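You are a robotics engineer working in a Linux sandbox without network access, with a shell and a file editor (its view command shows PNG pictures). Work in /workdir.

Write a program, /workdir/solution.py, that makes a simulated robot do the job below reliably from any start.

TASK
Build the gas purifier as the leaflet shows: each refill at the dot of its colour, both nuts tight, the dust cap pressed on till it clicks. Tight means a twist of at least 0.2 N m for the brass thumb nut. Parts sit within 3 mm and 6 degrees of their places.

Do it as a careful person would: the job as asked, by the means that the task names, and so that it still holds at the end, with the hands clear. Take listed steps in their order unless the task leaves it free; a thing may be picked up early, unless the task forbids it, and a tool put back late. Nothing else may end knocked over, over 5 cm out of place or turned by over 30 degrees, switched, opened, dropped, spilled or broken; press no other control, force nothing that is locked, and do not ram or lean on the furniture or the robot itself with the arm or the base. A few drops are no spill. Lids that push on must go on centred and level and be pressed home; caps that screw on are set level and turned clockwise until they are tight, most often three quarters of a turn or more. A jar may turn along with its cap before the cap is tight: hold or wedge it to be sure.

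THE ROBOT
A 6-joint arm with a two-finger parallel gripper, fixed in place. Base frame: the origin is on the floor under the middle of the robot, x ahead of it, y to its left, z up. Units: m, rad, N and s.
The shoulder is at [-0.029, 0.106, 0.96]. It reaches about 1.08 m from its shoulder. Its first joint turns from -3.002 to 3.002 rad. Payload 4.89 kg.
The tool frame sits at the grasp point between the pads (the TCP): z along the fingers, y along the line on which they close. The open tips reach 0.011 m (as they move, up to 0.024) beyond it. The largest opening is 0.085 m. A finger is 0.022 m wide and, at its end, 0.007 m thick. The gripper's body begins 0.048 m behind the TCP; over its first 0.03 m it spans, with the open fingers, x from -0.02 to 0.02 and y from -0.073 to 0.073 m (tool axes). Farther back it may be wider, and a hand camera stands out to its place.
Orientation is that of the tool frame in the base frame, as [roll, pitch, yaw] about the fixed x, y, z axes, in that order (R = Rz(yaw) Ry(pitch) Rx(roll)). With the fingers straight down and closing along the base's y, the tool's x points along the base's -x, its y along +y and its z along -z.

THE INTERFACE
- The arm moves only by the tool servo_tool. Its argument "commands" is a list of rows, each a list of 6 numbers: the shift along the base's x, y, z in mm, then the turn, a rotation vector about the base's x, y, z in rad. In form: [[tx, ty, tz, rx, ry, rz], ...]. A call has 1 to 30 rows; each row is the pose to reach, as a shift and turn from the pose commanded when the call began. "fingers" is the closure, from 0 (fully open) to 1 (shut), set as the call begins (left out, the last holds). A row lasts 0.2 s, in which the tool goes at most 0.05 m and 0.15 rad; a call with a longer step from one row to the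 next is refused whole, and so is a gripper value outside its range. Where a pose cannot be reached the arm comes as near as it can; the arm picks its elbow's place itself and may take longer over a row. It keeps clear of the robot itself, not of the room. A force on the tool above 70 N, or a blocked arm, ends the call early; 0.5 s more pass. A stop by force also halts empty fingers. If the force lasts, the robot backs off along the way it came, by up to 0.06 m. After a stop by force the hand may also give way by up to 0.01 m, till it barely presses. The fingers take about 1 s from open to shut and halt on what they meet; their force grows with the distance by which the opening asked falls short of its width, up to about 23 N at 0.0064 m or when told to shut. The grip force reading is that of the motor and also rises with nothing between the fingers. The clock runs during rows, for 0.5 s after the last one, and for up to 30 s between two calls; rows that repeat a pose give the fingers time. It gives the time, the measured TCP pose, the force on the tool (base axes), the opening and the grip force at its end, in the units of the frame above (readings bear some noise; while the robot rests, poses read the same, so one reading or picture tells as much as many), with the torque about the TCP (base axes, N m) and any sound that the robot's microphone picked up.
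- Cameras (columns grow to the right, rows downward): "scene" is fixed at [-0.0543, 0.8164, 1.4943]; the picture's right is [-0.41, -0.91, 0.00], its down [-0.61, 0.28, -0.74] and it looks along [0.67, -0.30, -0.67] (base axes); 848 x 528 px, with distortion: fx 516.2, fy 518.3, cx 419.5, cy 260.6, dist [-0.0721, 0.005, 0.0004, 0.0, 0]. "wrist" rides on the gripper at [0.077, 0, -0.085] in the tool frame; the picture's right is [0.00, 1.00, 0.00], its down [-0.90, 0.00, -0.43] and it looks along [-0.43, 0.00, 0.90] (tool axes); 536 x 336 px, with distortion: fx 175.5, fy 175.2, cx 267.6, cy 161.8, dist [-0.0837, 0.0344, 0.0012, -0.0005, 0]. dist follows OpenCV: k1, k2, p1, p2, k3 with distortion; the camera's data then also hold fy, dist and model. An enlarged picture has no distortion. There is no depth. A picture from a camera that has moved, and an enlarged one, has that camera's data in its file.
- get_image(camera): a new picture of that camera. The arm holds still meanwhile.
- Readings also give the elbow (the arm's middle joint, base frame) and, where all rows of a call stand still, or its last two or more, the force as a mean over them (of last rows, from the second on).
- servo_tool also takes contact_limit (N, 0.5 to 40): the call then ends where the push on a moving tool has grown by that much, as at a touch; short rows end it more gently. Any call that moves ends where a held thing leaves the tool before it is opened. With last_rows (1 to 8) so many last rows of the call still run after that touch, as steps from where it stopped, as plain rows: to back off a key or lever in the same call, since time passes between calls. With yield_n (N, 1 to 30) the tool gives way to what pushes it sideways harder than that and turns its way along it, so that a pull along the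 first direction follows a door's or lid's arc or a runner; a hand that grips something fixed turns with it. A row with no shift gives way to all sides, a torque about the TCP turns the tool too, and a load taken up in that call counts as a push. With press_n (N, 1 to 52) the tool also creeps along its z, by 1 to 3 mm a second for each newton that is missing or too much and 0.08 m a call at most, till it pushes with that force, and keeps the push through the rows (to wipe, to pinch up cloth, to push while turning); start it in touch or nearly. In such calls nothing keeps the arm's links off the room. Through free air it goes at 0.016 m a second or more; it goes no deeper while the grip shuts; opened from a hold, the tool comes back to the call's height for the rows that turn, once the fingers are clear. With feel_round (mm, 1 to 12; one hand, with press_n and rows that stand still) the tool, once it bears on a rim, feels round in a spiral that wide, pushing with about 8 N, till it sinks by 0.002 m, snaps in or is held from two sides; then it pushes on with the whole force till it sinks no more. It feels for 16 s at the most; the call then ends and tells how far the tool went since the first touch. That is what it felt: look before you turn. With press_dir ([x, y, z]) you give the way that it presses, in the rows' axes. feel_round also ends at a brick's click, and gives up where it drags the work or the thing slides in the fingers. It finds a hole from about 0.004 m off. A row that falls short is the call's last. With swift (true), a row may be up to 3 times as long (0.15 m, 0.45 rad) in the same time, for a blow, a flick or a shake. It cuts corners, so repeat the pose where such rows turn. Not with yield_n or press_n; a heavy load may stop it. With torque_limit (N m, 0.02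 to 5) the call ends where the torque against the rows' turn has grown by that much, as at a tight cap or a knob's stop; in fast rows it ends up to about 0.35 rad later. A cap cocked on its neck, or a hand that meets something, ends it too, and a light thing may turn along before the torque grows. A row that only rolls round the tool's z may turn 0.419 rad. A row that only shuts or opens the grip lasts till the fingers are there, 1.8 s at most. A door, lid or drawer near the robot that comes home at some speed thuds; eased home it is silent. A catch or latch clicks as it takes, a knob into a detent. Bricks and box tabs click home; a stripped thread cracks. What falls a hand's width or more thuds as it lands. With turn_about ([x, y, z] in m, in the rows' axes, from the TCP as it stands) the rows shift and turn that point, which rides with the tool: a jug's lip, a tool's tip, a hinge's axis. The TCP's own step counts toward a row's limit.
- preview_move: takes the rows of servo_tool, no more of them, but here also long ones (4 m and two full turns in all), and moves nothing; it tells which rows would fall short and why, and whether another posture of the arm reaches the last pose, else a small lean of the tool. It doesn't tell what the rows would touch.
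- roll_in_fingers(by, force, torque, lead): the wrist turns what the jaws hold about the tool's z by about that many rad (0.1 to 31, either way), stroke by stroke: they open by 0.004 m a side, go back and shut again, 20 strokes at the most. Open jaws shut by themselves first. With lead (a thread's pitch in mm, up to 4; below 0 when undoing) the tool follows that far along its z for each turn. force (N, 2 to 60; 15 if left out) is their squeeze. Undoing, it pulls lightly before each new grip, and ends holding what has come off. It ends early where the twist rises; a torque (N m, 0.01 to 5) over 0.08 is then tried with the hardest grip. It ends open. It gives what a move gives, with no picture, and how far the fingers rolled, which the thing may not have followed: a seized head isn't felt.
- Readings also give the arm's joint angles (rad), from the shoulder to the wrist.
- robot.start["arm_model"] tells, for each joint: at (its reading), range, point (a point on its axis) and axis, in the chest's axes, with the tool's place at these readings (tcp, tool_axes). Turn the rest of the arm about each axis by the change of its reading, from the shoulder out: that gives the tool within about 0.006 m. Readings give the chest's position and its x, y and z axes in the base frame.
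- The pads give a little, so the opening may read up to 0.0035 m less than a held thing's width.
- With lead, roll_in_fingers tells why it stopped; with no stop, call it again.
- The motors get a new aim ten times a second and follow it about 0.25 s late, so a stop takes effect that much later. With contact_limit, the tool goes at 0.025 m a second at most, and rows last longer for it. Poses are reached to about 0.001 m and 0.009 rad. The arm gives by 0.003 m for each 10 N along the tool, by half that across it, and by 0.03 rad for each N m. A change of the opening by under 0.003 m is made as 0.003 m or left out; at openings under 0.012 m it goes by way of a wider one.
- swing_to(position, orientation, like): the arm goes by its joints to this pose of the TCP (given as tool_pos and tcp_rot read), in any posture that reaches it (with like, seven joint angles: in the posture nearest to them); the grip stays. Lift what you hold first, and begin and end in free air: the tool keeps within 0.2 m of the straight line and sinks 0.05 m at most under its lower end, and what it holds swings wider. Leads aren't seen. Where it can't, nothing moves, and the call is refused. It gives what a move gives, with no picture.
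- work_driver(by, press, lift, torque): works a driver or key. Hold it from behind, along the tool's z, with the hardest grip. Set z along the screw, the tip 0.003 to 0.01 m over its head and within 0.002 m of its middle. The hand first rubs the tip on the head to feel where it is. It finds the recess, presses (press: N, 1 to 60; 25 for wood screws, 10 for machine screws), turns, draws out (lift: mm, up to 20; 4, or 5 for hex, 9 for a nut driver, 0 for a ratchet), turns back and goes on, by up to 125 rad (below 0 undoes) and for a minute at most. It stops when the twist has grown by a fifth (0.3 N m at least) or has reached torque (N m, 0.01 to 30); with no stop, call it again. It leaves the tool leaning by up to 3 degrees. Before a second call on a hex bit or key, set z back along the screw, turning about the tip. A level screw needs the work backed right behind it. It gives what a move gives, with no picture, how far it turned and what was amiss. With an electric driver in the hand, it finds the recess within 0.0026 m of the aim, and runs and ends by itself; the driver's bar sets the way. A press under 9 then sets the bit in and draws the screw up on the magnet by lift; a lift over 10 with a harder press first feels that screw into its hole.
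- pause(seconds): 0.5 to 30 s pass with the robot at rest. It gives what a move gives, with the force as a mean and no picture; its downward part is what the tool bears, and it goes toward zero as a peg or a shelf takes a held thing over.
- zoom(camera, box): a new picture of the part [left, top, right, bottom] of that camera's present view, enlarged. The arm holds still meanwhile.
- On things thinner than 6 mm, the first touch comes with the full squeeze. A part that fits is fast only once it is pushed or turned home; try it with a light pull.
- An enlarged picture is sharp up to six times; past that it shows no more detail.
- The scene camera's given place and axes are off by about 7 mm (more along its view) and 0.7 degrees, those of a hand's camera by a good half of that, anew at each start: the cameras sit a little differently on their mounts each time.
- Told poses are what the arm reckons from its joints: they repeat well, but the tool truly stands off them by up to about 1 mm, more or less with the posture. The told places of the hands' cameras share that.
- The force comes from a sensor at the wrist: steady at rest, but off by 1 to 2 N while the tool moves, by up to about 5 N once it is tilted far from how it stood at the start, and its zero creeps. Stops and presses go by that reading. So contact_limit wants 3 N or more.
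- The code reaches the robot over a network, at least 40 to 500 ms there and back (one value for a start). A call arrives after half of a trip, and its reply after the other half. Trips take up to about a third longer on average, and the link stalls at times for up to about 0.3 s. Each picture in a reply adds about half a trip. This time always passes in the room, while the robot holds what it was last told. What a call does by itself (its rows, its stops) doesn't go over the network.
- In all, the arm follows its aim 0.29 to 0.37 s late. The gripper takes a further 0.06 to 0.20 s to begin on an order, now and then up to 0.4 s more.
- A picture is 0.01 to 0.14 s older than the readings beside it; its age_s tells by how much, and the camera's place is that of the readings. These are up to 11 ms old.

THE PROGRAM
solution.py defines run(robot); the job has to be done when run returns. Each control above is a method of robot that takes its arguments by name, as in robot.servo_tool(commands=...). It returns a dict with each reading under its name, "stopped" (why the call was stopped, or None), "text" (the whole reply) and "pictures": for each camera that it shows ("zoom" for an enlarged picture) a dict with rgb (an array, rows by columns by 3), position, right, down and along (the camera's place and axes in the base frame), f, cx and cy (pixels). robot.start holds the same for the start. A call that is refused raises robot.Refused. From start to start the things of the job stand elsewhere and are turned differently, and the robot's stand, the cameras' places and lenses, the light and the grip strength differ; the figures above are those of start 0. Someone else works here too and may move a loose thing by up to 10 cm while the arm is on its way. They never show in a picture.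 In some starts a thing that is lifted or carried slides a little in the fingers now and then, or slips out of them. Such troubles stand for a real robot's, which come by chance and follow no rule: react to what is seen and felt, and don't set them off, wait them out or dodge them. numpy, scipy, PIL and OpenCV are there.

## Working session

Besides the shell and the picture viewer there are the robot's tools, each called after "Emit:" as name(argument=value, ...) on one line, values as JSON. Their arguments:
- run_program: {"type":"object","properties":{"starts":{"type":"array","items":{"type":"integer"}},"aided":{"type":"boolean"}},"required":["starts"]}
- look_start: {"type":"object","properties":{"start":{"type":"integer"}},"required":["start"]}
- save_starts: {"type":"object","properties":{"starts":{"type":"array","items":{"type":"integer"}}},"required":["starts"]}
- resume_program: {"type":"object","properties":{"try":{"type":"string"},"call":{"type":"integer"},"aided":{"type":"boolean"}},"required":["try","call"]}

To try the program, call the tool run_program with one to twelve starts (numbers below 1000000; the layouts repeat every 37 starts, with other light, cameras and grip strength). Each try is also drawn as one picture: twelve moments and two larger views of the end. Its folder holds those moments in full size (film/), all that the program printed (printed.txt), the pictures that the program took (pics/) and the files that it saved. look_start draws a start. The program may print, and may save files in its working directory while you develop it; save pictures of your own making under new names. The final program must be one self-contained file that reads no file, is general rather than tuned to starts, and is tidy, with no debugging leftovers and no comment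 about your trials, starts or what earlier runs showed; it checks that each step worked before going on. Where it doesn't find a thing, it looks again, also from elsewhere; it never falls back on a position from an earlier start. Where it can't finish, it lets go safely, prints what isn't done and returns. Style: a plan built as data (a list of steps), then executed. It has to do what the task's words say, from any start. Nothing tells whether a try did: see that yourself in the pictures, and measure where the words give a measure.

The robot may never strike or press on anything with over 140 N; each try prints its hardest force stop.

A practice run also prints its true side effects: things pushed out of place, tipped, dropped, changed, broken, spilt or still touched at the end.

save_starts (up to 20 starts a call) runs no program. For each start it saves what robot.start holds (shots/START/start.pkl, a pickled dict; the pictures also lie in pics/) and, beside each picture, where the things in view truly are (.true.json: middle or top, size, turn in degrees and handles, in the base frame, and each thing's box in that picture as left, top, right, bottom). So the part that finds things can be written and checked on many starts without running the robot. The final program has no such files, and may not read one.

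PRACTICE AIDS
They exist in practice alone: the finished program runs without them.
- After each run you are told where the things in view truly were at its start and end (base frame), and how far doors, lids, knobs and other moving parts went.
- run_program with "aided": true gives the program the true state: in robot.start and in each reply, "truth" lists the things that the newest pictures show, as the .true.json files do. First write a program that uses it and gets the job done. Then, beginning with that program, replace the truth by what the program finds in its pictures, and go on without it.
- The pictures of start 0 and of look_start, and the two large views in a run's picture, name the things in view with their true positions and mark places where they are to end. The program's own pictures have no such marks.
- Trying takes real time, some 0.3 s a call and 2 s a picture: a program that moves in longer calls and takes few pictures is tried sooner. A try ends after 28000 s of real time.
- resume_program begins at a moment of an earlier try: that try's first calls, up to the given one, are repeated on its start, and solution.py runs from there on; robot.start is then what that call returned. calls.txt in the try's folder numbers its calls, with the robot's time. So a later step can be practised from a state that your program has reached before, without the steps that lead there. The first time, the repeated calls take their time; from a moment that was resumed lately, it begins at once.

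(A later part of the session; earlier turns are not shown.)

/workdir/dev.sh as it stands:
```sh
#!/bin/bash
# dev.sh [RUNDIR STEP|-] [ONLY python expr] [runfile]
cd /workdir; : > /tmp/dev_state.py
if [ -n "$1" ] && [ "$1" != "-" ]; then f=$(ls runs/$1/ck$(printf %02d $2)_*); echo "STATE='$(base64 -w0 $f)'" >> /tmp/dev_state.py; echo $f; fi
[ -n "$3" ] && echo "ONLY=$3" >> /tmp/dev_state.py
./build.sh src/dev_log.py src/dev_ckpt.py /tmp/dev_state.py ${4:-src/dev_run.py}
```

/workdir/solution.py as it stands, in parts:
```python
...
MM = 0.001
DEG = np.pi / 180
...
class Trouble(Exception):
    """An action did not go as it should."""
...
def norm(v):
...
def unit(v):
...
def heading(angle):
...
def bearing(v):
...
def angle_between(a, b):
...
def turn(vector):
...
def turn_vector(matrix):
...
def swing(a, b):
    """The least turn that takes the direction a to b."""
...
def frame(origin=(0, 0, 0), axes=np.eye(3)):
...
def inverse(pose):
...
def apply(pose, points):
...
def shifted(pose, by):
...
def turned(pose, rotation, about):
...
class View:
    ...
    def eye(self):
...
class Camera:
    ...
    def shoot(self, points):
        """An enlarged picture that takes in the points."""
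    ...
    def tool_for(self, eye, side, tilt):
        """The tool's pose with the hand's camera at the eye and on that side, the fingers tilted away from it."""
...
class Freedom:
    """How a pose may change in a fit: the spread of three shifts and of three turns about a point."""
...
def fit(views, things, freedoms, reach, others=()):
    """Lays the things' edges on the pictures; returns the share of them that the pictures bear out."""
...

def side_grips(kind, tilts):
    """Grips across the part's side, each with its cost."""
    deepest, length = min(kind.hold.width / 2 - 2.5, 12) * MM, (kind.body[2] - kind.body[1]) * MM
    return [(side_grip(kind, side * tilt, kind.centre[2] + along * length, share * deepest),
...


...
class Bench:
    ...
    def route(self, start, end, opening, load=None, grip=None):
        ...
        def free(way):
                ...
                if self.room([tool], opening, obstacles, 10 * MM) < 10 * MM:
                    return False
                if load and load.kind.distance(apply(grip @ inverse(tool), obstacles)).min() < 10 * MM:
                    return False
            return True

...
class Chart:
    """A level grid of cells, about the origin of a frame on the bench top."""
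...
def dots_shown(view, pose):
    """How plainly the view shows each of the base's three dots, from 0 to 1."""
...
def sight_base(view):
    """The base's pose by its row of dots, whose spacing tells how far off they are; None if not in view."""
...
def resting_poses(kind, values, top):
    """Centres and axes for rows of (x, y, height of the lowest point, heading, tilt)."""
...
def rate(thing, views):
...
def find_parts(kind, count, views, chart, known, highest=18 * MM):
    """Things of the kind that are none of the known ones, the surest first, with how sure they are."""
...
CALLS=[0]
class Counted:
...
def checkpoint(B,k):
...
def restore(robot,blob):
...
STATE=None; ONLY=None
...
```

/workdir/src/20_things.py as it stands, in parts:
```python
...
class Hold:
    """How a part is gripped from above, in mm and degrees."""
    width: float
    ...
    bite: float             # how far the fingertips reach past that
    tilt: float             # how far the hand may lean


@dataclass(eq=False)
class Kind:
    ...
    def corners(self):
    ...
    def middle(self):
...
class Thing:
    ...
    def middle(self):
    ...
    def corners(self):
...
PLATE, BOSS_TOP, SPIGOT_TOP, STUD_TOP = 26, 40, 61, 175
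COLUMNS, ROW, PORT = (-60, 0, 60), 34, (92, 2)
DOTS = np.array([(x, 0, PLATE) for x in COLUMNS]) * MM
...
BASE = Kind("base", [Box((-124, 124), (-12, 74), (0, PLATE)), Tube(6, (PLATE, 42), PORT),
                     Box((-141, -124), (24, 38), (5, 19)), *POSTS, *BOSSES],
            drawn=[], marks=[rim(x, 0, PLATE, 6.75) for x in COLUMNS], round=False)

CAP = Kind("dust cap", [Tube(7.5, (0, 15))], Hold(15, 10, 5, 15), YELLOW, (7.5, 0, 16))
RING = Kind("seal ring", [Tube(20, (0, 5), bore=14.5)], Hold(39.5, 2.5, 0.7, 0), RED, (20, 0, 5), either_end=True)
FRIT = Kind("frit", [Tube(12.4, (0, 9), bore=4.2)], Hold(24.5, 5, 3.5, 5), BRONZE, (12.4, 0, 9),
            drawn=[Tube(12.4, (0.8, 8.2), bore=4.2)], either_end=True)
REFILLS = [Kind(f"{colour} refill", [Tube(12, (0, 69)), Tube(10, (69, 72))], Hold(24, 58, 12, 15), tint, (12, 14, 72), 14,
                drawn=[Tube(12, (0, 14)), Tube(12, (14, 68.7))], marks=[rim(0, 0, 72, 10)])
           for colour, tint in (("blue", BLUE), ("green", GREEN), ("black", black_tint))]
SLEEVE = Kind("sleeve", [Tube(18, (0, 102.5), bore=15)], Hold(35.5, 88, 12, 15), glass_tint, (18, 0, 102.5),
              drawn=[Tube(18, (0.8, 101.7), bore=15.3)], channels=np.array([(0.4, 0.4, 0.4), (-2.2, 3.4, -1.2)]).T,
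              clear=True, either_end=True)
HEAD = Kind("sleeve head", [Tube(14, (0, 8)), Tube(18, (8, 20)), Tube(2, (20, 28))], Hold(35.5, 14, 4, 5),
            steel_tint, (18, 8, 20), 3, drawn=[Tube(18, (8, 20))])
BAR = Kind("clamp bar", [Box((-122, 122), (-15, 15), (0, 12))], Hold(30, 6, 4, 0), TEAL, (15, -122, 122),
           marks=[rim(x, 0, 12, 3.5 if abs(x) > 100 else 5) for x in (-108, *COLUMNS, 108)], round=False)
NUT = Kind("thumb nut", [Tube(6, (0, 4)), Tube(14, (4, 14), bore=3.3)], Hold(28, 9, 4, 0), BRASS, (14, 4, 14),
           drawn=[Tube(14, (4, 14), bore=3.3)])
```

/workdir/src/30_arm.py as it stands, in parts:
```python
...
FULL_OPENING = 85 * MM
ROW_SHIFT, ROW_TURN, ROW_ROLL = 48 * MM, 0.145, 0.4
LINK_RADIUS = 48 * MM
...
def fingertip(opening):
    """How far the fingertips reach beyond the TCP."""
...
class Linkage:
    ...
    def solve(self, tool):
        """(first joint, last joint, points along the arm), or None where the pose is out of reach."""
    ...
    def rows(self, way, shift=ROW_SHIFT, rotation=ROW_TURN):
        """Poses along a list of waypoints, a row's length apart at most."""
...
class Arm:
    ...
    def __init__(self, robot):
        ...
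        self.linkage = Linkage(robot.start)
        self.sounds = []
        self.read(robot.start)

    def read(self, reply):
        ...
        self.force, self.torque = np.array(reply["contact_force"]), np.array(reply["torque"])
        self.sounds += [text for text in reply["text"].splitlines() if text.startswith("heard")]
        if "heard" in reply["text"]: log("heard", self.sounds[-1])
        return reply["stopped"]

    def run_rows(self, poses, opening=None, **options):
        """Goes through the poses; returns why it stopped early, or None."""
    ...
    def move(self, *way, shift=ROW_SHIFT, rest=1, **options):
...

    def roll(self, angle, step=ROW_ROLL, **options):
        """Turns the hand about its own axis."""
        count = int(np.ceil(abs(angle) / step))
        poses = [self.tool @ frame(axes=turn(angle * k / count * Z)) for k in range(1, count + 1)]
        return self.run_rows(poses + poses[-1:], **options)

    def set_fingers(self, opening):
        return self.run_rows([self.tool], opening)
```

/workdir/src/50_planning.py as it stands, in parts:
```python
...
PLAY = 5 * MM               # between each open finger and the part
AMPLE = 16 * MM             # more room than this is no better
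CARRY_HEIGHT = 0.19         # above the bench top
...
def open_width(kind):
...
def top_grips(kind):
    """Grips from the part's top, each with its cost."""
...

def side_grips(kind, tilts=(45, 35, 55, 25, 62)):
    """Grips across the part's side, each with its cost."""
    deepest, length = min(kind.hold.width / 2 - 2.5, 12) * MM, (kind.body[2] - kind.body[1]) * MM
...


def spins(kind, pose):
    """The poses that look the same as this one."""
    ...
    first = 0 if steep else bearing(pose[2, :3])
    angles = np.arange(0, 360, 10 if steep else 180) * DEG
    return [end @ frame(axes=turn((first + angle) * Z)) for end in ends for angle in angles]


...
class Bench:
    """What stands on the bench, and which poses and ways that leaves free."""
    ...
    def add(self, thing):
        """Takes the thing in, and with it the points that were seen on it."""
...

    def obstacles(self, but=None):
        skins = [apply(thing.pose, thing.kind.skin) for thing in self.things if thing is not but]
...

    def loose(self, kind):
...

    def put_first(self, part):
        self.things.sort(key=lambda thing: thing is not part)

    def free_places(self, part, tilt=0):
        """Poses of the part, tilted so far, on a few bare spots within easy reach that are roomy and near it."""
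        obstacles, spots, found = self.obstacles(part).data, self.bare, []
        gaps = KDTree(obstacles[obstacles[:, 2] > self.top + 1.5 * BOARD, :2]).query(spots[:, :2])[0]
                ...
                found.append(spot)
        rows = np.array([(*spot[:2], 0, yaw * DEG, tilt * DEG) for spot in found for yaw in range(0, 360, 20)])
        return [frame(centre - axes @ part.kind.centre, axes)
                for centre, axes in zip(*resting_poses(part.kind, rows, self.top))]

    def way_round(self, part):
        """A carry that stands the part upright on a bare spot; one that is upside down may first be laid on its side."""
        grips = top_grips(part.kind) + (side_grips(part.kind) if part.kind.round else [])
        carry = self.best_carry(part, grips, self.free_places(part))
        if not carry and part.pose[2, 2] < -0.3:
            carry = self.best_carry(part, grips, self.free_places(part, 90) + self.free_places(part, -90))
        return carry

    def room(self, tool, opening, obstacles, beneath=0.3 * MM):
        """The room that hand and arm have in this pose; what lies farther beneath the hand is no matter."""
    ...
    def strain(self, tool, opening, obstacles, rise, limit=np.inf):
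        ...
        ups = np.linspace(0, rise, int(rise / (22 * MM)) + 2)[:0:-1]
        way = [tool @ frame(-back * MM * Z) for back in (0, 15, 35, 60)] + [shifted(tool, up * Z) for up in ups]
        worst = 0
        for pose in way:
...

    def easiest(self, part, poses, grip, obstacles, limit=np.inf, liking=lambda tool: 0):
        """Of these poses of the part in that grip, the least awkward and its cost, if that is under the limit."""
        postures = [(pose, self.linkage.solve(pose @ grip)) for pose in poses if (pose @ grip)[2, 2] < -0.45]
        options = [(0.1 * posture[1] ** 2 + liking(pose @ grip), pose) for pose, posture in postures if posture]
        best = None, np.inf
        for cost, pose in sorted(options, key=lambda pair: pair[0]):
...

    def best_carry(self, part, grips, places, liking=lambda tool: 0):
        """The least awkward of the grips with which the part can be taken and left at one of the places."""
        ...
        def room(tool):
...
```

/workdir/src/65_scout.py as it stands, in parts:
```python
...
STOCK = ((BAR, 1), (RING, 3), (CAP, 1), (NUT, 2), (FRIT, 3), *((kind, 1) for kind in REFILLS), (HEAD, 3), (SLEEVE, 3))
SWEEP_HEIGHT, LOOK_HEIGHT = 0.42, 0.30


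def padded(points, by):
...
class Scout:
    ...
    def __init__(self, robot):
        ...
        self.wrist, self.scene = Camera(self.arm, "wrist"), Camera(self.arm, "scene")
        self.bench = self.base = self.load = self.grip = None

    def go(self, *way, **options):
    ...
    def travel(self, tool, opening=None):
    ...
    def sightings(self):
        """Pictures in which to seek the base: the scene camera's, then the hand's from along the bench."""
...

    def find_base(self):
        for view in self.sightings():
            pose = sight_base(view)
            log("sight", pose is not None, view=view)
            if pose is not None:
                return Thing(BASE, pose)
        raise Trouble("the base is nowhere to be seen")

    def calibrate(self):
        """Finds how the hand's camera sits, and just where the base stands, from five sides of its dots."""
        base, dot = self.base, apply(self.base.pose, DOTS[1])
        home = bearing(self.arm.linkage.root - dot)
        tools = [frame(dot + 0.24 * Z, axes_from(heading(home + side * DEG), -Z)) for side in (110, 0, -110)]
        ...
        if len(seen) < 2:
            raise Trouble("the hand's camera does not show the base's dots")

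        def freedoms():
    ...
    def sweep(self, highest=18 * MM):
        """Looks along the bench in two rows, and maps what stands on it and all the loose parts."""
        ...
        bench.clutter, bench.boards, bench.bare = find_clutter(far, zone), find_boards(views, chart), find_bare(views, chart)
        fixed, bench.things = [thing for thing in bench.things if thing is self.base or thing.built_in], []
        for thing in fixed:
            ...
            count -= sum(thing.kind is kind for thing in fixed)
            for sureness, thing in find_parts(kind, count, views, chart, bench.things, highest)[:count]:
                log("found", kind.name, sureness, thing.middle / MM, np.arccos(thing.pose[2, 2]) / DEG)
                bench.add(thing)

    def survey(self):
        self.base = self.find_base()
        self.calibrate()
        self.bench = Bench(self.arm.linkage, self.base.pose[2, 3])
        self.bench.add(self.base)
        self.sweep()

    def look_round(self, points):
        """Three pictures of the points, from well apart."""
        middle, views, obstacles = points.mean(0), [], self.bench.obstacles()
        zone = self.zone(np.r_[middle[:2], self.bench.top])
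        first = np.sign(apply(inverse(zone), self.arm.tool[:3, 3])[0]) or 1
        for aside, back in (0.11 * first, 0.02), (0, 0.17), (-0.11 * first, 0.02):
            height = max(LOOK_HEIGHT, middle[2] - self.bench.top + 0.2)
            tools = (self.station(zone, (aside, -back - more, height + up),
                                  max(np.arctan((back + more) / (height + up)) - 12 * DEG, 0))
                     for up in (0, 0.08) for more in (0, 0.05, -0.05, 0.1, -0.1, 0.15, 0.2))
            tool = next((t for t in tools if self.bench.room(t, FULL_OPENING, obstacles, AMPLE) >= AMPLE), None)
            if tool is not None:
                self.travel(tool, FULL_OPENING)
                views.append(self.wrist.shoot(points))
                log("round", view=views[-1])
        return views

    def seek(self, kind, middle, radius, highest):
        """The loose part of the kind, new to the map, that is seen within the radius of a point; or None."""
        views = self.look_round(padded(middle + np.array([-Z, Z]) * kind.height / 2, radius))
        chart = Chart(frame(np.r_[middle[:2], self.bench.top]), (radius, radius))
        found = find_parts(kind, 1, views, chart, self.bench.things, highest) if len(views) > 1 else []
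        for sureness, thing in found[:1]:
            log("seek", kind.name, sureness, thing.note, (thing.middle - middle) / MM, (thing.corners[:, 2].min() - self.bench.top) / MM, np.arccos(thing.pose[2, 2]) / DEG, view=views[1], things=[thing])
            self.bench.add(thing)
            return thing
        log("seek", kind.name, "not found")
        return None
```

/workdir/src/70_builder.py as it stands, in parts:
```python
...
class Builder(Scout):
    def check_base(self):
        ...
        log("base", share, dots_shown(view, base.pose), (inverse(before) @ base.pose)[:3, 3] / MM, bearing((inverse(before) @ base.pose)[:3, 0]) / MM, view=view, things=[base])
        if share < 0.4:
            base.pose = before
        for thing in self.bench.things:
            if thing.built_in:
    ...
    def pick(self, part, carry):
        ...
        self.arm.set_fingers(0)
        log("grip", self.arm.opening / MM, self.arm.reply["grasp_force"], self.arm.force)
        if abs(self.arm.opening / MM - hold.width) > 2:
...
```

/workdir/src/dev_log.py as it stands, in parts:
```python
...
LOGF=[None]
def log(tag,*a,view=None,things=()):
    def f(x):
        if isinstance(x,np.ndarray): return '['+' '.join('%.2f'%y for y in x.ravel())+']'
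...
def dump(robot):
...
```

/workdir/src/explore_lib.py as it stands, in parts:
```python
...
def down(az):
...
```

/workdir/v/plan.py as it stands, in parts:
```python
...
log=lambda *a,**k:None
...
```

```bash
cd /workdir && git init -q 2>/dev/null; mv src/70_builder.py src_old31/70_builder_draft.py; rm src/dev_x.py; python3 - <<'E'
import re
def sub(f,a,b):
    s=open(f).read(); assert s.count(a)==1,(f,a,s.count(a)); open(f,'w').write(s.replace(a,b))
f='src/50_planning.py'
sub(f,'''    angles = np.arange(0, 360, 10 if steep else 180) * DEG
    return [end @ frame(axes=turn((first + angle) * Z)) for end in ends for angle in angles]''',
'''    angles = range(0, 360, 10) if steep else [side + roll for side in (0, 180) for roll in (0, 12, -12, 24, -24)]
    return [end @ frame(axes=turn((first + angle * DEG) * Z)) for end in ends for angle in angles]''')
sub(f,'''        """A carry that stands the part upright on a bare spot; one that is upside down may first be laid on its side."""
        grips = top_grips(part.kind) + (side_grips(part.kind) if part.kind.round else [])
        carry = self.best_carry(part, grips, self.free_places(part))
        if not carry and part.pose[2, 2] < -0.3:
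            carry = self.best_carry(part, grips, self.free_places(part, 90) + self.free_places(part, -90))
        return carry
''','''        """A carry that stands the part upright on a bare spot or, failing that, lays it down there."""
        kind = part.kind
        if not kind.round:
            return self.best_carry(part, top_grips(kind), self.free_places(part))
        return (self.best_carry(part, top_grips(kind) + side_grips(kind, (45, 35, 55, 25, 62)), self.free_places(part))
                or self.best_carry(part, side_grips(kind, (90, 75, 105, 60, 120, 45, 135)), self.free_places(part, 90)))
''')
sub(f,"def side_grips(kind, tilts=(45, 35, 55, 25, 62)):\n    \"\"\"Grips across the part's side, each with its cost.\"\"\"",
"def side_grips(kind, tilts):\n    \"\"\"Grips across the part's side, each with its cost; the first tilt is the best.\"\"\"")
sub(f,'''        """Poses of the part, tilted so far, on a few bare spots within easy reach that are roomy and near it."""''',
'''        """Poses of the part, tilted so far, on a few roomy bare spots within easy reach and near it."""''')
sub(f,'''        return [frame(centre - axes @ part.kind.centre, axes)
                for centre, axes in zip(*resting_poses(part.kind, rows, self.top))]''',
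'''        poses = [frame(centre - axes @ part.kind.centre, axes)
                 for centre, axes in zip(*resting_poses(part.kind, rows.reshape(-1, 5), self.top))]
        return [same for pose in poses for same in spins(part.kind, pose)] if tilt else poses''')
sub(f,'''        way = [tool @ frame(-back * MM * Z) for back in (0, 15, 35, 60)] + [shifted(tool, up * Z) for up in ups]
''','''        way = [tool @ frame(-back * MM * Z) for back in (0, 15, 33, 52)]
        way += [shifted(start, up * Z) for start in [tool] + way[-1:] * int(tool[2, 2] > -0.99) for up in ups]
''')
sub(f,'''        postures = [(pose, self.linkage.solve(pose @ grip)) for pose in poses if (pose @ grip)[2, 2] < -0.45]
        options = [(0.1 * posture[1] ** 2 + liking(pose @ grip), pose) for pose, posture in postures if posture]
''','''        options = [(0.1 * posture[1] ** 2 + 30 * tool[2, 1] ** 2 + liking(tool), pose) for pose in poses
                   if (tool := pose @ grip)[2, 2] < -0.45 and (posture := self.linkage.solve(tool))]
''')
sub(f,'''    def put_first(self, part):
        self.things.sort(key=lambda thing: thing is not part)
''','''    def put_first(self, part):
        self.things.sort(key=lambda thing: thing is not part)

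    def put_last(self, part):
        self.things.sort(key=lambda thing: thing is part)
''')
f='src/20_things.py'
sub(f,'''    tilt: float             # how far the hand may lean
''','''    tilt: float             # how far the hand may lean
    top: float              # the height at which the fingertips feel its top,
    gap: float = 13         # with this opening between them
''')
sub(f,"Hold(15, 10, 5, 15)","Hold(15, 10, 5, 15, 15, 0)")
sub(f,"Hold(39.5, 2.5, 0.7, 0)","Hold(39.5, 2.5, 0.7, 0, 5, 31)")
sub(f,"Hold(24.5, 5, 3.5, 5)","Hold(24.5, 5, 3.5, 5, 9)")
sub(f,"Hold(24, 58, 12, 15)","Hold(24, 58, 12, 15, 72)")
sub(f,"Hold(35.5, 88, 12, 15)","Hold(35.5, 88, 12, 15, 102, 28)")
sub(f,"Hold(35.5, 14, 4, 5)","Hold(35.5, 14, 4, 5, 20)")
sub(f,"Hold(30, 6, 4, 0)","Hold(30, 6, 4, 0, 12)")
sub(f,"Hold(28, 9, 4, 0)","Hold(28, 9, 4, 0, 14)")
f='src/30_arm.py'
sub(f,'''        self.sounds = []
''','''        self.clicks = 0
''')
sub(f,'''        self.sounds += [text for text in reply["text"].splitlines() if text.startswith("heard")]
        if "heard" in reply["text"]: log("heard", self.sounds[-1])
''','''        sounds = " ".join(text for text in reply["text"].splitlines() if text.startswith("heard"))
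        self.clicks += "snap" in sounds or "click" in sounds
        log("heard", sounds, only=bool(sounds))
''')
sub(f,'''    def roll(self, angle, step=ROW_ROLL, **options):
        """Turns the hand about its own axis."""
        count = int(np.ceil(abs(angle) / step))
        poses = [self.tool @ frame(axes=turn(angle * k / count * Z)) for k in range(1, count + 1)]
        return self.run_rows(poses + poses[-1:], **options)

    def set_fingers(self, opening):
        return self.run_rows([self.tool], opening)
''','''    def press(self, force, rows=6, circling=0.0, **options):
        """Pushes straight down with that force, on the spot or going round in a circle of that radius."""
        poses = [shifted(self.tool, circling * heading(k * np.pi / 4)) for k in range(rows)] + [self.tool] * 2
        return self.run_rows(poses, press_n=force, press_dir=[0, 0, -1], **options)

    def set_fingers(self, opening):
        return self.run_rows([self.tool], opening)

    def squeeze(self):
        """The grip force, as the mean of three readings."""
        forces = [self.reply["grasp_force"]]
        for _ in range(2):
            self.read(self.robot.pause(seconds=0.5))
            forces.append(self.reply["grasp_force"])
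        return np.mean(forces)
''')
sub(f,"ROW_SHIFT, ROW_TURN, ROW_ROLL = 48 * MM, 0.145, 0.4","FINGER_STEP = FULL_OPENING / 255\nROW_SHIFT, ROW_TURN = 48 * MM, 0.145")
f='src/65_scout.py'
sub(f,"        self.bench = self.base = self.load = self.grip = None\n","        self.bench = self.base = None\n        self.load = self.grip = None        # the part in the fingers, and the tool's pose in its frame\n")
sub(f,'''            for sureness, thing in find_parts(kind, count, views, chart, bench.things, highest)[:count]:
                log("found", kind.name, sureness, thing.middle / MM, np.arccos(thing.pose[2, 2]) / DEG)
                bench.add(thing)

    def survey(self):
        self.base = self.find_base()
        self.calibrate()
        self.bench = Bench(self.arm.linkage, self.base.pose[2, 3])
        self.bench.add(self.base)
        self.sweep()
''','''            for sureness, thing in find_parts(kind, count, views, chart, bench.things, highest)[:count]:
                log("found", kind.name, sureness, thing.middle / MM, np.arccos(thing.pose[2, 2]) / DEG)
                bench.add(thing)
        bench.things.sort(key=lambda thing: (not thing.upright, norm(thing.middle - bench.linkage.root)))

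    def survey(self):
        for view in self.sightings():
            pose = sight_base(view)
            log("sight", pose is not None, view=view)
            if pose is not None and self.calibrate(Thing(BASE, pose)):
                self.bench = Bench(self.arm.linkage, self.base.pose[2, 3])
                self.bench.add(self.base)
                return self.sweep()
        raise Trouble("the base is nowhere to be seen")

    def see_base(self, margin=15 * MM):
        """Takes up where the base stands now, with all that is built on it; tells whether its dots were seen."""
        before = self.base.pose
        view = self.wrist.shoot(padded(apply(before, DOTS), margin))
        if self.load:
            self.load.pose = self.arm.tool @ inverse(self.grip)
        for pose in before, sight_base(view):
            if pose is None:
                continue
            ray = view.eye - apply(pose, DOTS[1])
            base = Thing(BASE, shifted(pose, ray * (self.bench.top - pose[2, 3]) / ray[2]))
            freedom = Freedom(base, (3 * MM, 3 * MM, 0.5 * MM, 0, 0, 0.03), base.middle)
            share = fit([view], [base], [freedom], 2.5 * MM, [t for t in self.bench.things if t is not self.base])
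            log("base", share, dots_shown(view, base.pose), (inverse(before) @ base.pose)[:3, 3] / MM, bearing((inverse(before) @ base.pose)[:3, 0]) / MM, view=view, things=[base])
            if share > 0.6 and np.median(dots_shown(view, base.pose)) > 0.4:
                for thing in self.bench.things:
                    if thing.built_in:
                        thing.pose = base.pose @ inverse(before) @ thing.pose
                return True
        return False

    def follow_base(self):
        """Makes sure of the base; where it is not seen from here, looks from higher up and from other sides."""
        if self.see_base():
            return
        dot = apply(self.base.pose, DOTS[1])
        for aside in (0, 50, -50, 110, -110):
            side = bearing(-self.base.pose[:3, 1]) + aside * DEG
            tool = self.wrist.tool_for(dot + 0.44 * Z + 0.1 * heading(side), side, 0)
            if self.bench.room(tool, self.arm.opening, self.bench.obstacles(self.load), AMPLE) >= AMPLE:
                self.travel(tool)
                if self.see_base(FAR) and self.see_base():
                    return
        raise Trouble("the base is not to be seen")
''')
sub(f,'''    def find_base(self):
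        for view in self.sightings():
            pose = sight_base(view)
            log("sight", pose is not None, view=view)
            if pose is not None:
                return Thing(BASE, pose)
        raise Trouble("the base is nowhere to be seen")

    def calibrate(self):
        """Finds how the hand's camera sits, and just where the base stands, from five sides of its dots."""
        base, dot = self.base, apply(self.base.pose, DOTS[1])
''','''    def calibrate(self, base):
        """Finds how the hand's camera sits and just where the base stands; tells whether five views agree on it."""
        self.base, self.wrist.pose, dot = base, np.eye(4), apply(base.pose, DOTS[1])
''')
sub(f,'''            raise Trouble("the hand's camera does not show the base's dots")
''','''            return False
''')
sub(f,'''        if share < 0.4:
            raise Trouble("the views of the base's dots do not agree")
''','''        return share > 0.7
''')
sub(f,"self.calibrate(Thing(BASE, pose))","self.calibrate(Thing(BASE, pose, built_in=True))")
sub(f,"[thing for thing in bench.things if thing is self.base or thing.built_in], []","[thing for thing in bench.things if thing.built_in], []")
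sub(f,"SWEEP_HEIGHT, LOOK_HEIGHT = 0.42, 0.30\n","SWEEP_HEIGHT, LOOK_HEIGHT = 0.42, 0.30\nNEAR, FAR = 25 * MM, 130 * MM       # how far around its last place a thing is sought\n")
s=open(f).read(); i=s.index("    def seek(self")
s=s[:i]+'''    def seek(self, part, margin):
        """The part as it is now seen within the margin of its place on the map, which it replaces; or None."""
        kind, bench, radius = part.kind, self.bench, part.kind.extent + margin
        views = self.look_round(padded(part.corners, margin))
        bench.forget(part)
        low = part.corners[:, 2].min()
        floor = low - 9 * MM if margin == NEAR and low > bench.top + 20 * MM else bench.top
        chart = Chart(frame(np.r_[part.middle[:2], floor]), (radius, radius))
        for sureness, thing in (find_parts(kind, 1, views, chart, bench.things) if len(views) > 1 else []):
            log("seek", kind.name, sureness, thing.note, (thing.middle - part.middle) / MM, (thing.corners[:, 2].min() - bench.top) / MM, np.arccos(thing.pose[2, 2]) / DEG, view=views[1], things=[thing])
            bench.add(thing)
            bench.put_first(thing)
            return thing
        log("seek", kind.name, "not found")
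        return None

    def locate(self, kind, doubts):
        """A loose part of the kind, freshly seen from close by. The more doubts, the wider the first look."""
        for highest in (18 * MM, 36 * MM, None):
            for known in self.bench.loose(kind) if doubts < 2 else []:
                part = None if doubts else self.seek(known, NEAR)
                if not part and (part := self.seek(known, FAR)):
                    part = self.seek(part, NEAR)
                if part:
                    return part
            if highest:
                self.sweep(36 * MM if doubts > 2 else highest)
                doubts = 0
        raise Trouble(f"no loose {kind.name} is to be seen")
'''
open(f,'w').write(s)
f='src/50_planning.py'
sub(f,'''    def obstacles(self, but=None):''','''    def forget(self, thing):
        self.things = [other for other in self.things if other is not thing]

    def obstacles(self, but=None):''')
f='src/dev_log.py'
sub(f,"def log(tag,*a,view=None,things=()):\n","def log(tag,*a,view=None,things=(),only=True):\n    if not only: return\n")
E
cat > src/70_handler.py <<'E'


# ---------------------------------------------------------------------------------------------
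# Taking parts up and setting them down
# ---------------------------------------------------------------------------------------------

class Handler(Scout):
    """Takes loose parts up, keeps track of them in the fingers, and sets them down."""

    def __init__(self, robot):
        super().__init__(robot)
        self.first_grip = None

    def touch_down(self, tool, force=4, pace=2.5 * MM):
        """Moves toward the pose till something resists; returns how far short of it the hand has stayed."""
        stopped = self.arm.move(tool, shift=pace, contact_limit=force)
        if stopped and "left the tool" in stopped:
            raise Trouble(stopped)
        return norm((tool - self.arm.tool)[:3, 3]) if stopped else 0.0

    def back_off(self, distance=45 * MM):
        self.arm.move(self.arm.tool @ frame(-distance * Z), shift=15 * MM)

    def hover(self, part, grip):
        """Brings the open fingers before the part, and makes sure of it in a last picture."""
        kind, opening, tool = part.kind, open_width(part.kind), part.pose @ grip
        depth = min(fingertip(opening) - apply(inverse(tool), part.corners)[:, 2].min(), 30 * MM)
        self.travel(tool @ frame(-(depth + 20 * MM) * Z), opening)
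        view, seen = self.wrist.shoot(padded(part.corners, 10 * MM)), Thing(kind, part.pose)
        swivel = 0 if kind.round and abs(part.pose[2, 2]) > 0.99 else 0.03
        freedom = Freedom(seen, (3 * MM, 3 * MM, 0.5 * MM, 0, 0, swivel), seen.middle)
        share = fit([view], [seen], [freedom], 3 * MM, [thing for thing in self.bench.things if thing is not part])
        log("hover", share, rate(seen, [view]), (seen.middle - part.middle) / MM, view=view, things=[seen])
        if share < 0.3 or rate(seen, [view]) < 0.2:
            raise Trouble(f"the {kind.name} is not where it was seen")
        part.pose = seen.pose
        self.go(part.pose @ grip @ frame(-(depth + 3 * MM) * Z), rest=0)

    def pick(self, part, carry):
        part.pose = carry.taken
        self.hover(part, carry.grip)
        extra = 6 * MM * (part.kind is RING)
        short = self.touch_down(part.pose @ carry.grip @ frame(extra * Z), 5, 4 * MM)
        log("down", short / MM)
        if short:
            self.arm.move(shifted(self.arm.tool, 1.5 * MM * Z))
        if short > 3.5 * MM + extra:
            raise Trouble(f"the fingers met something on their way to the {part.kind.name}")
        if part.kind is RING:
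            return self.lift_ring(part)
        self.arm.set_fingers(0)
        log("grip", self.arm.opening / MM, self.arm.reply["grasp_force"], self.arm.force)
        if abs(self.arm.opening - part.kind.hold.width * MM) > 2 * MM:
            raise Trouble(f"the fingers did not close on the {part.kind.name}")
        self.take_hold(part)
        self.go(shifted(self.arm.tool, 20 * MM * Z), shift=8 * MM, rest=0)

    def take_hold(self, part):
        """Notes the grip; the shutting pads have set the part square between them."""
        local = Thing(part.kind, inverse(self.arm.tool) @ part.pose)
        axis = local.pose[:3, :3] @ part.kind.axis
        local.pose = turned(local.pose, swing(axis, unit(axis * [1, 0, 1])), local.middle)
        self.load, self.grip = part, inverse(shifted(local.pose, -local.middle * Y))
        self.first_grip = self.grip

    def grip_lightly(self, opening):
        """Shuts the fingers till they barely squeeze, trying this opening first; returns the one that did it."""
        slack = False
        for _ in range(7):
            self.arm.set_fingers(opening + 5 * MM)
            self.arm.run_rows([self.arm.tool] * 2, opening)
            force = self.arm.squeeze()
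            log("light", opening / MM, self.arm.opening / MM, force)
            if 0.35 < force < (3.2 if slack else 1.8):
                return opening
            slack = force < 1
            opening += 0.6 * FINGER_STEP * (-1 if slack else 1)
        raise Trouble("the fingers find no light grip on the seal ring")

    def lift_ring(self, ring):
        """Takes a ring up in a grip so light that it stays round, and sees that it has come along."""
        self.arm.set_fingers(35 * MM)
        log("firm", self.arm.opening / MM, self.arm.reply["grasp_force"])
        opening, low = self.arm.opening - 0.5 * MM if self.arm.opening > 37 * MM else 39 * MM, self.arm.tool
        for _ in range(4):
            opening = self.grip_lightly(opening)
            self.take_hold(ring)
            depth = self.load_depth()
            self.arm.move(shifted(low, 12 * MM * Z), shift=2 * MM)
            seen = self.measure_load()
            log("lift", depth / MM, self.load_depth() / MM, self.arm.reply["grasp_force"])
            if seen and self.load_depth() > depth / 2:
                return
            self.arm.move(shifted(low, np.clip(depth - self.load_depth(), 0, 12 * MM) * Z), shift=3 * MM, contact_limit=4)
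            self.arm.set_fingers(open_width(RING))
            self.load = None
            self.touch_down(low)
        raise Trouble("the seal ring does not come up")

    def load_depth(self):
        """How far the fingertips reach past the middle of the held part."""
        return fingertip(self.arm.opening) - apply(inverse(self.grip), self.load.kind.middle)[2]

    def holding(self):
        return bool(self.load) and self.arm.opening > (self.load.kind.hold.width - 4) * MM

    def measure_load(self):
        """Finds how the part sits in the fingers, where it may have slid or swung; tells whether it is seen."""
        if not self.holding():
            raise Trouble(f"the {self.load.kind.name} has slipped out")
        kind, tool = self.load.kind, self.arm.tool
        taken, axes = Thing(kind, tool @ inverse(self.first_grip)), tool[:3, :3]
        view = self.wrist.shoot(padded(np.r_[taken.corners, taken.corners - 10 * MM * Z], 5 * MM))
        pads = apply(tool, (fingertip(self.arm.opening) - 5 * MM) * Z)

        def attempt(slide, angle):
            part = Thing(kind, shifted(turned(taken.pose, turn(angle * axes[:, 1]), pads), -slide * Z))
            shifts = (0.7 * MM, 0.7 * MM, 2 * MM) if slide else (1.5 * MM, 0.7 * MM, 0.5 * MM)
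            turns = (0.03, 0.08, 0) if kind is RING else (0.005, 0.04 if angle else 0.01, 0.005)
            share = fit([view], [part], [Freedom(part, shifts + turns, pads, axes, axes)], 2 * MM)
            return share - 0.03 * bool(slide) - 3 * slide - 0.4 * abs(angle), part.pose

        tries = [attempt(slide * MM, 0) for slide in range(0, 16, 3)]
        if max(share for share, _ in tries) < 0.45:
            tries += [attempt(slide * MM, angle * DEG) for slide in (0, 4, 8) for angle in (5, -5, 10, -10, 17, -17)]
        share, pose = max(tries, key=lambda pair: pair[0])
        log("load", share, np.array([t[0] for t in tries[:6]]), (Thing(kind, pose).middle - taken.middle) @ axes / MM, turn_vector(pose[:3, :3] @ taken.pose[:3, :3].T) @ axes / DEG, self.arm.opening / MM, view=view, things=[Thing(kind, pose)])
        if kind is RING:        # it swings freely between the pads, and levels itself on its seat
            pose = shifted(taken.pose, apply(pose, kind.middle) - taken.middle)
        if share > 0.25:
            self.grip = inverse(pose) @ tool
        return share > 0.25

    def let_go(self):
        part, self.load = self.load, None
        part.pose = self.arm.tool @ inverse(self.grip)
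        self.arm.set_fingers(open_width(part.kind))
        self.back_off()
        self.bench.put_first(part)
        return part

    def set_down(self, place):
        """Leaves the held part in that pose, lowering it till it touches."""
        self.travel(shifted(place, 30 * MM * Z) @ self.grip)
        self.measure_load()
        self.go(shifted(place, 12 * MM * Z) @ self.grip, shift=10 * MM)
        short = self.touch_down(shifted(place, -6 * MM * Z) @ self.grip, 3)
        log("set", short / MM)
        self.let_go()

    def empty_hand(self):
        """Sets a part that is still held down on a bare spot, and takes the hand clear; tells whether one has fallen."""
        part = self.load
        if self.holding():
            self.arm.move(shifted(self.arm.tool, 40 * MM * Z), shift=10 * MM)
            obstacles = self.bench.obstacles(part)
            for tilt in 0, 90:
                place, _ = self.bench.easiest(part, self.bench.free_places(part, tilt), self.grip, obstacles)
                if place is not None:
                    self.set_down(place)
                    return False
            self.touch_down(shifted(self.arm.tool, (self.bench.top - self.arm.tool[2, 3]) * Z), 3, 5 * MM)
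            self.let_go()
            return True
        self.load = None
        self.arm.set_fingers(min(self.arm.opening + 2 * PLAY, FULL_OPENING))
        self.back_off()
        return part is not None
E
cat > src/75_builder.py <<'E'


# ---------------------------------------------------------------------------------------------
# Building the parts in
# ---------------------------------------------------------------------------------------------

ATTEMPTS = 7
SEATED = 2.5                # mm that a part may stand over its seat
TWIST = 0.28                # N m on each nut


@dataclass(frozen=True)
class Step:
    """A part, its seat on the base in mm, and the way in which it goes on."""
    title: str
    kind: Kind
    seat: tuple
    entry: float            # the height at which it first meets what it goes on
    action: object


class Builder(Handler):
    """Carries out the steps. Heights are those of a part's underside over the bench top, in mm."""

    def __init__(self, robot):
        super().__init__(robot)
        self.seat = None        # the held part's pose on the base

    def carry_out(self, step):
        doubts = 0
        for _ in range(ATTEMPTS):
            try:
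                self.fetch(step, doubts)
                self.bring(step)
                return step.action(self, step)
            except (Trouble, self.robot.Refused) as trouble:
                print(f"{step.title}: {trouble}")
                log("TROUBLE", trouble)
                doubts = max(doubts + 1, 2 * self.empty_hand())
        raise Trouble(f"{ATTEMPTS} attempts have failed")

    def seats(self, step):
        return spins(step.kind, self.base.pose @ frame(np.array(step.seat) * MM))

    def blindness(self, tool):
        """The cost of a hand whose camera stands away from the base's dots."""
        return 1.5 * (1 + tool[:3, 0] @ self.base.pose[:3, 1])

    def fetch(self, step, doubts):
        """Takes a part up in a grip with which it can go on; one that lies badly is first stood on a bare spot."""
        for _ in range(4):
            part, doubts = self.locate(step.kind, doubts), 0
            carry = self.bench.best_carry(part, top_grips(part.kind), self.seats(step), self.blindness)
            log("carry", carry and (carry.cost, round(np.arcsin(carry.grip[0, 2]) / DEG), round(bearing((inverse(self.base.pose) @ carry.left @ carry.grip)[:3, 0]) / DEG)))
            if carry:
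                self.seat = inverse(self.base.pose) @ carry.left
                return self.pick(part, carry)
            carry = self.bench.way_round(part)
            log("stage", carry and (carry.cost, round(np.arcsin(carry.grip[0, 2]) / DEG), [round(np.arccos(-(p @ carry.grip)[2, 2]) / DEG) for p in (carry.taken, carry.left)], carry.left[2, 2], np.round(carry.left[:3, 3] / MM)))
            if not carry:
                break
            self.pick(part, carry)
            self.set_down(carry.left)
        self.bench.put_last(part)
        raise Trouble(f"there is no room to grip the {part.kind.name}")

    def hand_at(self, height):
        """The tool's pose with the held part over its seat."""
        return self.base.pose @ shifted(self.seat, (height * MM - self.seat[2, 3]) * Z) @ self.grip

    def height(self):
        return (inverse(self.base.pose) @ self.arm.tool @ inverse(self.grip))[2, 3] / MM

    def bring(self, step):
        """Carries the part high over its seat, and turns the hand as the base now needs it."""
        high = max(CARRY_HEIGHT / MM, step.entry + 30)
        self.travel(shifted(self.hand_at(high), -40 * MM * self.base.pose[:3, 1]))
        self.follow_base()
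        if not self.measure_load() and step.kind is RING:
            self.arm.set_fingers(0)
            raise Trouble("the seal ring has slipped out")
        grip = self.first_grip if step.kind is RING else self.grip
        seat, _ = self.bench.easiest(self.load, self.seats(step), grip @ frame(-6 * MM * (step.kind is RING) * Z), self.bench.obstacles(self.load), liking=self.blindness)
        if seat is None:
            raise Trouble("there is no room for the hand at the seat")
        self.seat = inverse(self.base.pose) @ seat
        self.travel(self.hand_at(high))

    def line_up(self, height):
        """Holds the part at that height and right over its seat, by a close look at both."""
        self.go(self.hand_at(height + 8), shift=25 * MM)
        self.measure_load()
        self.see_base()
        self.go(self.hand_at(height), shift=4 * MM)
        log("lined", (inverse(self.base.pose @ frame(self.seat[:3, 3])) @ self.arm.tool @ inverse(self.grip))[:3, 3] / MM)

    def lower(self, height):
        """Lowers the part toward that height till it bears on something; returns how far over it it has stayed."""
        self.touch_down(shifted(self.arm.tool, (height - 4 - self.height()) * MM * Z))
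        log("lower", (inverse(self.base.pose @ frame(self.seat[:3, 3])) @ self.arm.tool @ inverse(self.grip))[:3, 3] / MM, self.arm.force, self.arm.torque)
        return self.height() - height

    def insert(self, step, height):
        """Lowers the part onto what it goes on, down to that height; where it meets a rim, it feels for the hole."""
        for _ in range(3):
            self.line_up(step.entry + 3)
            if self.lower(height) < SEATED:
                return
            self.arm.press(8, feel_round=2.5)
            log("feel", self.arm.reply["text"].split("chest axes")[1][50:])
            if self.lower(height) < SEATED:
                return
        if self.height() > step.entry - 4:
            raise Trouble(f"the {step.kind.name} does not go on")

    def leave(self):
        """Lets the part go on its seat."""
        part = self.let_go()
        part.pose, part.built_in = self.base.pose @ self.seat, True
        return part

    def feel_top(self, part, tool):
        """How far the part stands over its seat, as the fingertips feel its top from that pose."""
        self.go(shifted(tool, 20 * MM * Z), opening=part.kind.hold.gap * MM, rest=3)
        self.touch_down(shifted(tool, -6 * MM * Z), 4, 4 * MM)
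        log("top", (self.arm.tool[2, 3] - tool[2, 3]) / MM, self.arm.force)
        return (self.arm.tool[2, 3] - tool[2, 3]) / MM

    def tamp(self, part, force=8):
        """Feels whether the part sits on its seat, and pushes it down where it stands proud."""
        kind, here = part.kind, self.arm.tool
        gap = kind.hold.gap * MM
        tool = frame(apply(part.pose, kind.hold.top * MM * Z) - fingertip(gap) * here[:3, 2], here[:3, :3])
        tool = shifted(tool, min(11 * MM, kind.hold.width * MM / 2) * np.tan(angle_between(-Z, here[:3, 2])) * Z)
        proud = self.feel_top(part, tool)
        for circling in 1, 2:
            if proud > SEATED:
                self.arm.press(force, 10, circling * MM)
                proud = self.feel_top(part, tool)
        self.go(shifted(tool, 30 * MM * Z))
        if abs(proud) > SEATED + 1:
            part.pose, part.built_in = shifted(part.pose, max(proud, 0) * MM / 2 * Z), False
            raise Trouble(f"the top of the {kind.name} is {proud:+.0f} mm off")

    def lay_on(self, step):
        self.insert(step, step.seat[2])
        self.tamp(self.leave())

    def press_on(self, step):
        """Presses the cap on till it clicks."""
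        clicks = self.arm.clicks
        self.insert(step, step.entry - 2)
        for force, options in (14, {}), (19, {}), (19, {"feel_round": 2}):
            if self.arm.clicks == clicks:
                self.arm.press(force, **options)
                log("press", self.height(), self.arm.force)
        if self.arm.clicks == clicks and self.height() > step.entry - 4:
            raise Trouble("the dust cap does not go on")
        part = self.leave()
        if self.arm.clicks == clicks:
            self.tamp(part, 26)

    def slip_on(self, step):
        """Slips a ring over the spigot, where it bears a firm grip, and on round the boss."""
        self.line_up(SPIGOT_TOP + 3)
        self.lower(SPIGOT_TOP - 6)
        self.arm.set_fingers(33 * MM)
        log("round", self.arm.opening / MM)
        for circling in 1, 2, 2:
            if not self.holding():
                break
            self.line_up(BOSS_TOP + 3)
            lowest = PLATE + max(self.load_depth() / MM, 2.5) + 2
            if self.lower(lowest) > 1 and self.height() > BOSS_TOP - 5:
                self.arm.press(3, 10, circling * MM)
                self.lower(lowest)
            if self.height() < BOSS_TOP - 4:
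                break
        self.tamp(self.leave())

    def screw_on(self, step):
        """Sets a nut on its stud and turns it till it is tight."""
        self.line_up(step.entry + 3)
        self.lower(step.seat[2])
        for _ in range(6):
            self.arm.read(self.robot.roll_in_fingers(by=31, lead=1.0, torque=TWIST))
            log("roll", self.height(), self.arm.reply["stopped"], self.arm.reply["text"].split("chest axes")[1][50:], self.arm.torque)
            if "twist" in self.arm.reply["text"]:
                break
        self.tamp(self.leave())

    def withdraw(self):
        """Leaves the hand empty and well clear of everything."""
        if self.load:
            self.empty_hand()
        self.arm.move(shifted(self.arm.tool, 0.08 * Z))
E
cat > src/80_plan.py <<'E'


# ---------------------------------------------------------------------------------------------
# The plan
# ---------------------------------------------------------------------------------------------

STATIONS = tuple(zip(("blue", "green", "black"), COLUMNS, REFILLS))
PLAN = [
    Step("dust cap on the port", CAP, (*PORT, 31), 42, Builder.press_on),
    *(Step(f"seal ring at the {colour} dot", RING, (x, ROW, 26.5), BOSS_TOP, Builder.slip_on)
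      for colour, x, _ in STATIONS),
    *(Step(f"frit at the {colour} dot", FRIT, (x, ROW, 40.5), SPIGOT_TOP, Builder.lay_on)
      for colour, x, _ in STATIONS),
    *(Step(f"{refill.name} at its dot", refill, (x, ROW, 49.5), SPIGOT_TOP, Builder.lay_on)
      for _, x, refill in STATIONS),
    *(Step(f"sleeve at the {colour} dot", SLEEVE, (x, ROW, 31.5), 122, Builder.lay_on)
      for colour, x, _ in STATIONS),
    *(Step(f"sleeve head at the {colour} dot", HEAD, (x, ROW, 127), 134, Builder.lay_on)
      for colour, x, _ in STATIONS),
    Step("clamp bar over the studs", BAR, (0, ROW, 147), STUD_TOP, Builder.lay_on),
    *(Step(f"thumb nut at the {colour} end", NUT, (x, ROW, 159), STUD_TOP, Builder.screw_on)
      for colour, x in (("blue", -108), ("black", 108))),
]
E
cat > src/dev_run.py <<'E'

def run(robot):
    import traceback
    first=0
    if STATE: B,first=restore(robot,STATE)
    else: B=Builder(Counted(robot,robot.start))
    ROBOT[0]=B
    try:
        if not STATE: B.survey()
        for k,step in enumerate(PLAN):
            if k<first or (ONLY and k not in ONLY): continue
            log('STEP',k,step.title,'call',CALLS[0]); checkpoint(B,k)
            B.carry_out(step)
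        checkpoint(B,k+1); log('DONE'); print('all done')
    except Exception as e:
        traceback.print_exc(); log('ERROR',repr(e))
    try: B.withdraw()
    except Exception as e: log('ERROR',repr(e))
    dump(B.robot)
E
./dev.sh - - && python3 -c "
import solution" && timeout 500 python3 v/plan.py 8 24
```

```text
== 8
  green refill at its dot      tilt  90 low  0.0 r 0.92 STAGE cost 2.2 grip -60 hand 30->30 0.7s
  green refill at its dot      tilt  90 low  0.0 r 0.76 STAGE cost 0.0 grip -90 hand 0->0 0.5s
  green refill at its dot      tilt  90 low  0.0 r 0.75 STAGE cost 0.0 grip -90 hand 0->0 0.5s
  green refill at its dot      tilt  90 low  0.0 r 0.74 STAGE cost 0.0 grip -90 hand 0->0 0.6s
  green refill at its dot      tilt  90 low  0.0 r 0.74 STAGE cost 0.0 grip -90 hand 0->0 0.7s
  green refill at its dot      tilt  90 low  0.0 r 0.74 STAGE cost 0.0 grip -90 hand 0->0 0.7s
  black refill at its dot      tilt  28 low -1.1 r 0.93 STAGE cost 2.7 grip -45 hand 17->45 0.9s
  black refill at its dot      tilt   0 low  0.0 r 0.57 cost 1.0 grip 0 [ 0.  0. 70.]
  sleeve at the black dot      tilt   0 low  1.1 r 0.95 STAGE cost 0.0 grip -45 hand 45->45 0.6s
  sleeve at the black dot      tilt   0 low  0.0 r 0.56 cost 1.9 grip 0 [ 0.  0. 99.]
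  23s
== 24
  blue refill at its dot       tilt  90 low -0.9 r 0.86 STAGE cost 4.4 grip -90 hand 0->0 1.1s
  blue refill at its dot       tilt  90 low  0.0 r 0.57 STAGE cost 0.0 grip -45 hand 45->45 0.2s
  blue refill at its dot       tilt   0 low  0.0 r 0.57 cost 0.9 grip 5 [-1.  0. 70.]
  black refill at its dot      tilt  90 low  5.1 r 0.92 NO GRIP
  8s
```

```bash
cd /workdir && python3 - <<'E'
def sub(f,a,b):
    s=open(f).read(); assert s.count(a)==1,(f,a,s.count(a)); open(f,'w').write(s.replace(a,b))
f='src/50_planning.py'
sub(f,'''        rows = np.array([(*spot[:2], 0, yaw * DEG, tilt * DEG) for spot in found for yaw in range(0, 360, 20)])
''','''        yaws = range(-60, 61, 20) if tilt else range(0, 360, 20)        # a lying part's top points to the robot
        rows = np.array([(*spot[:2], 0, bearing(self.linkage.root - spot) + yaw * DEG, tilt * DEG)
                         for spot in found for yaw in yaws])
''')
E
./dev.sh - - && timeout 500 python3 v/plan.py 8
```

```text
== 8
  green refill at its dot      tilt  90 low  0.0 r 0.92 STAGE cost 2.3 grip 60 hand 30->30 0.5s
  green refill at its dot      tilt  90 low  0.0 r 0.59 STAGE cost 0.0 grip 45 hand 45->45 0.1s
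  green refill at its dot      tilt   0 low  0.0 r 0.54 cost 0.6 grip 0 [ 0.  0. 70.]
  black refill at its dot      tilt  28 low -1.1 r 0.93 STAGE cost 2.7 grip -45 hand 17->45 0.7s
  black refill at its dot      tilt   0 low  0.0 r 0.57 cost 1.0 grip 0 [ 0.  0. 70.]
  sleeve at the black dot      tilt   0 low  1.1 r 0.95 STAGE cost 0.0 grip -45 hand 45->45 0.6s
  sleeve at the black dot      tilt   0 low  0.0 r 0.56 cost 1.9 grip 0 [ 0.  0. 99.]
  27s
```

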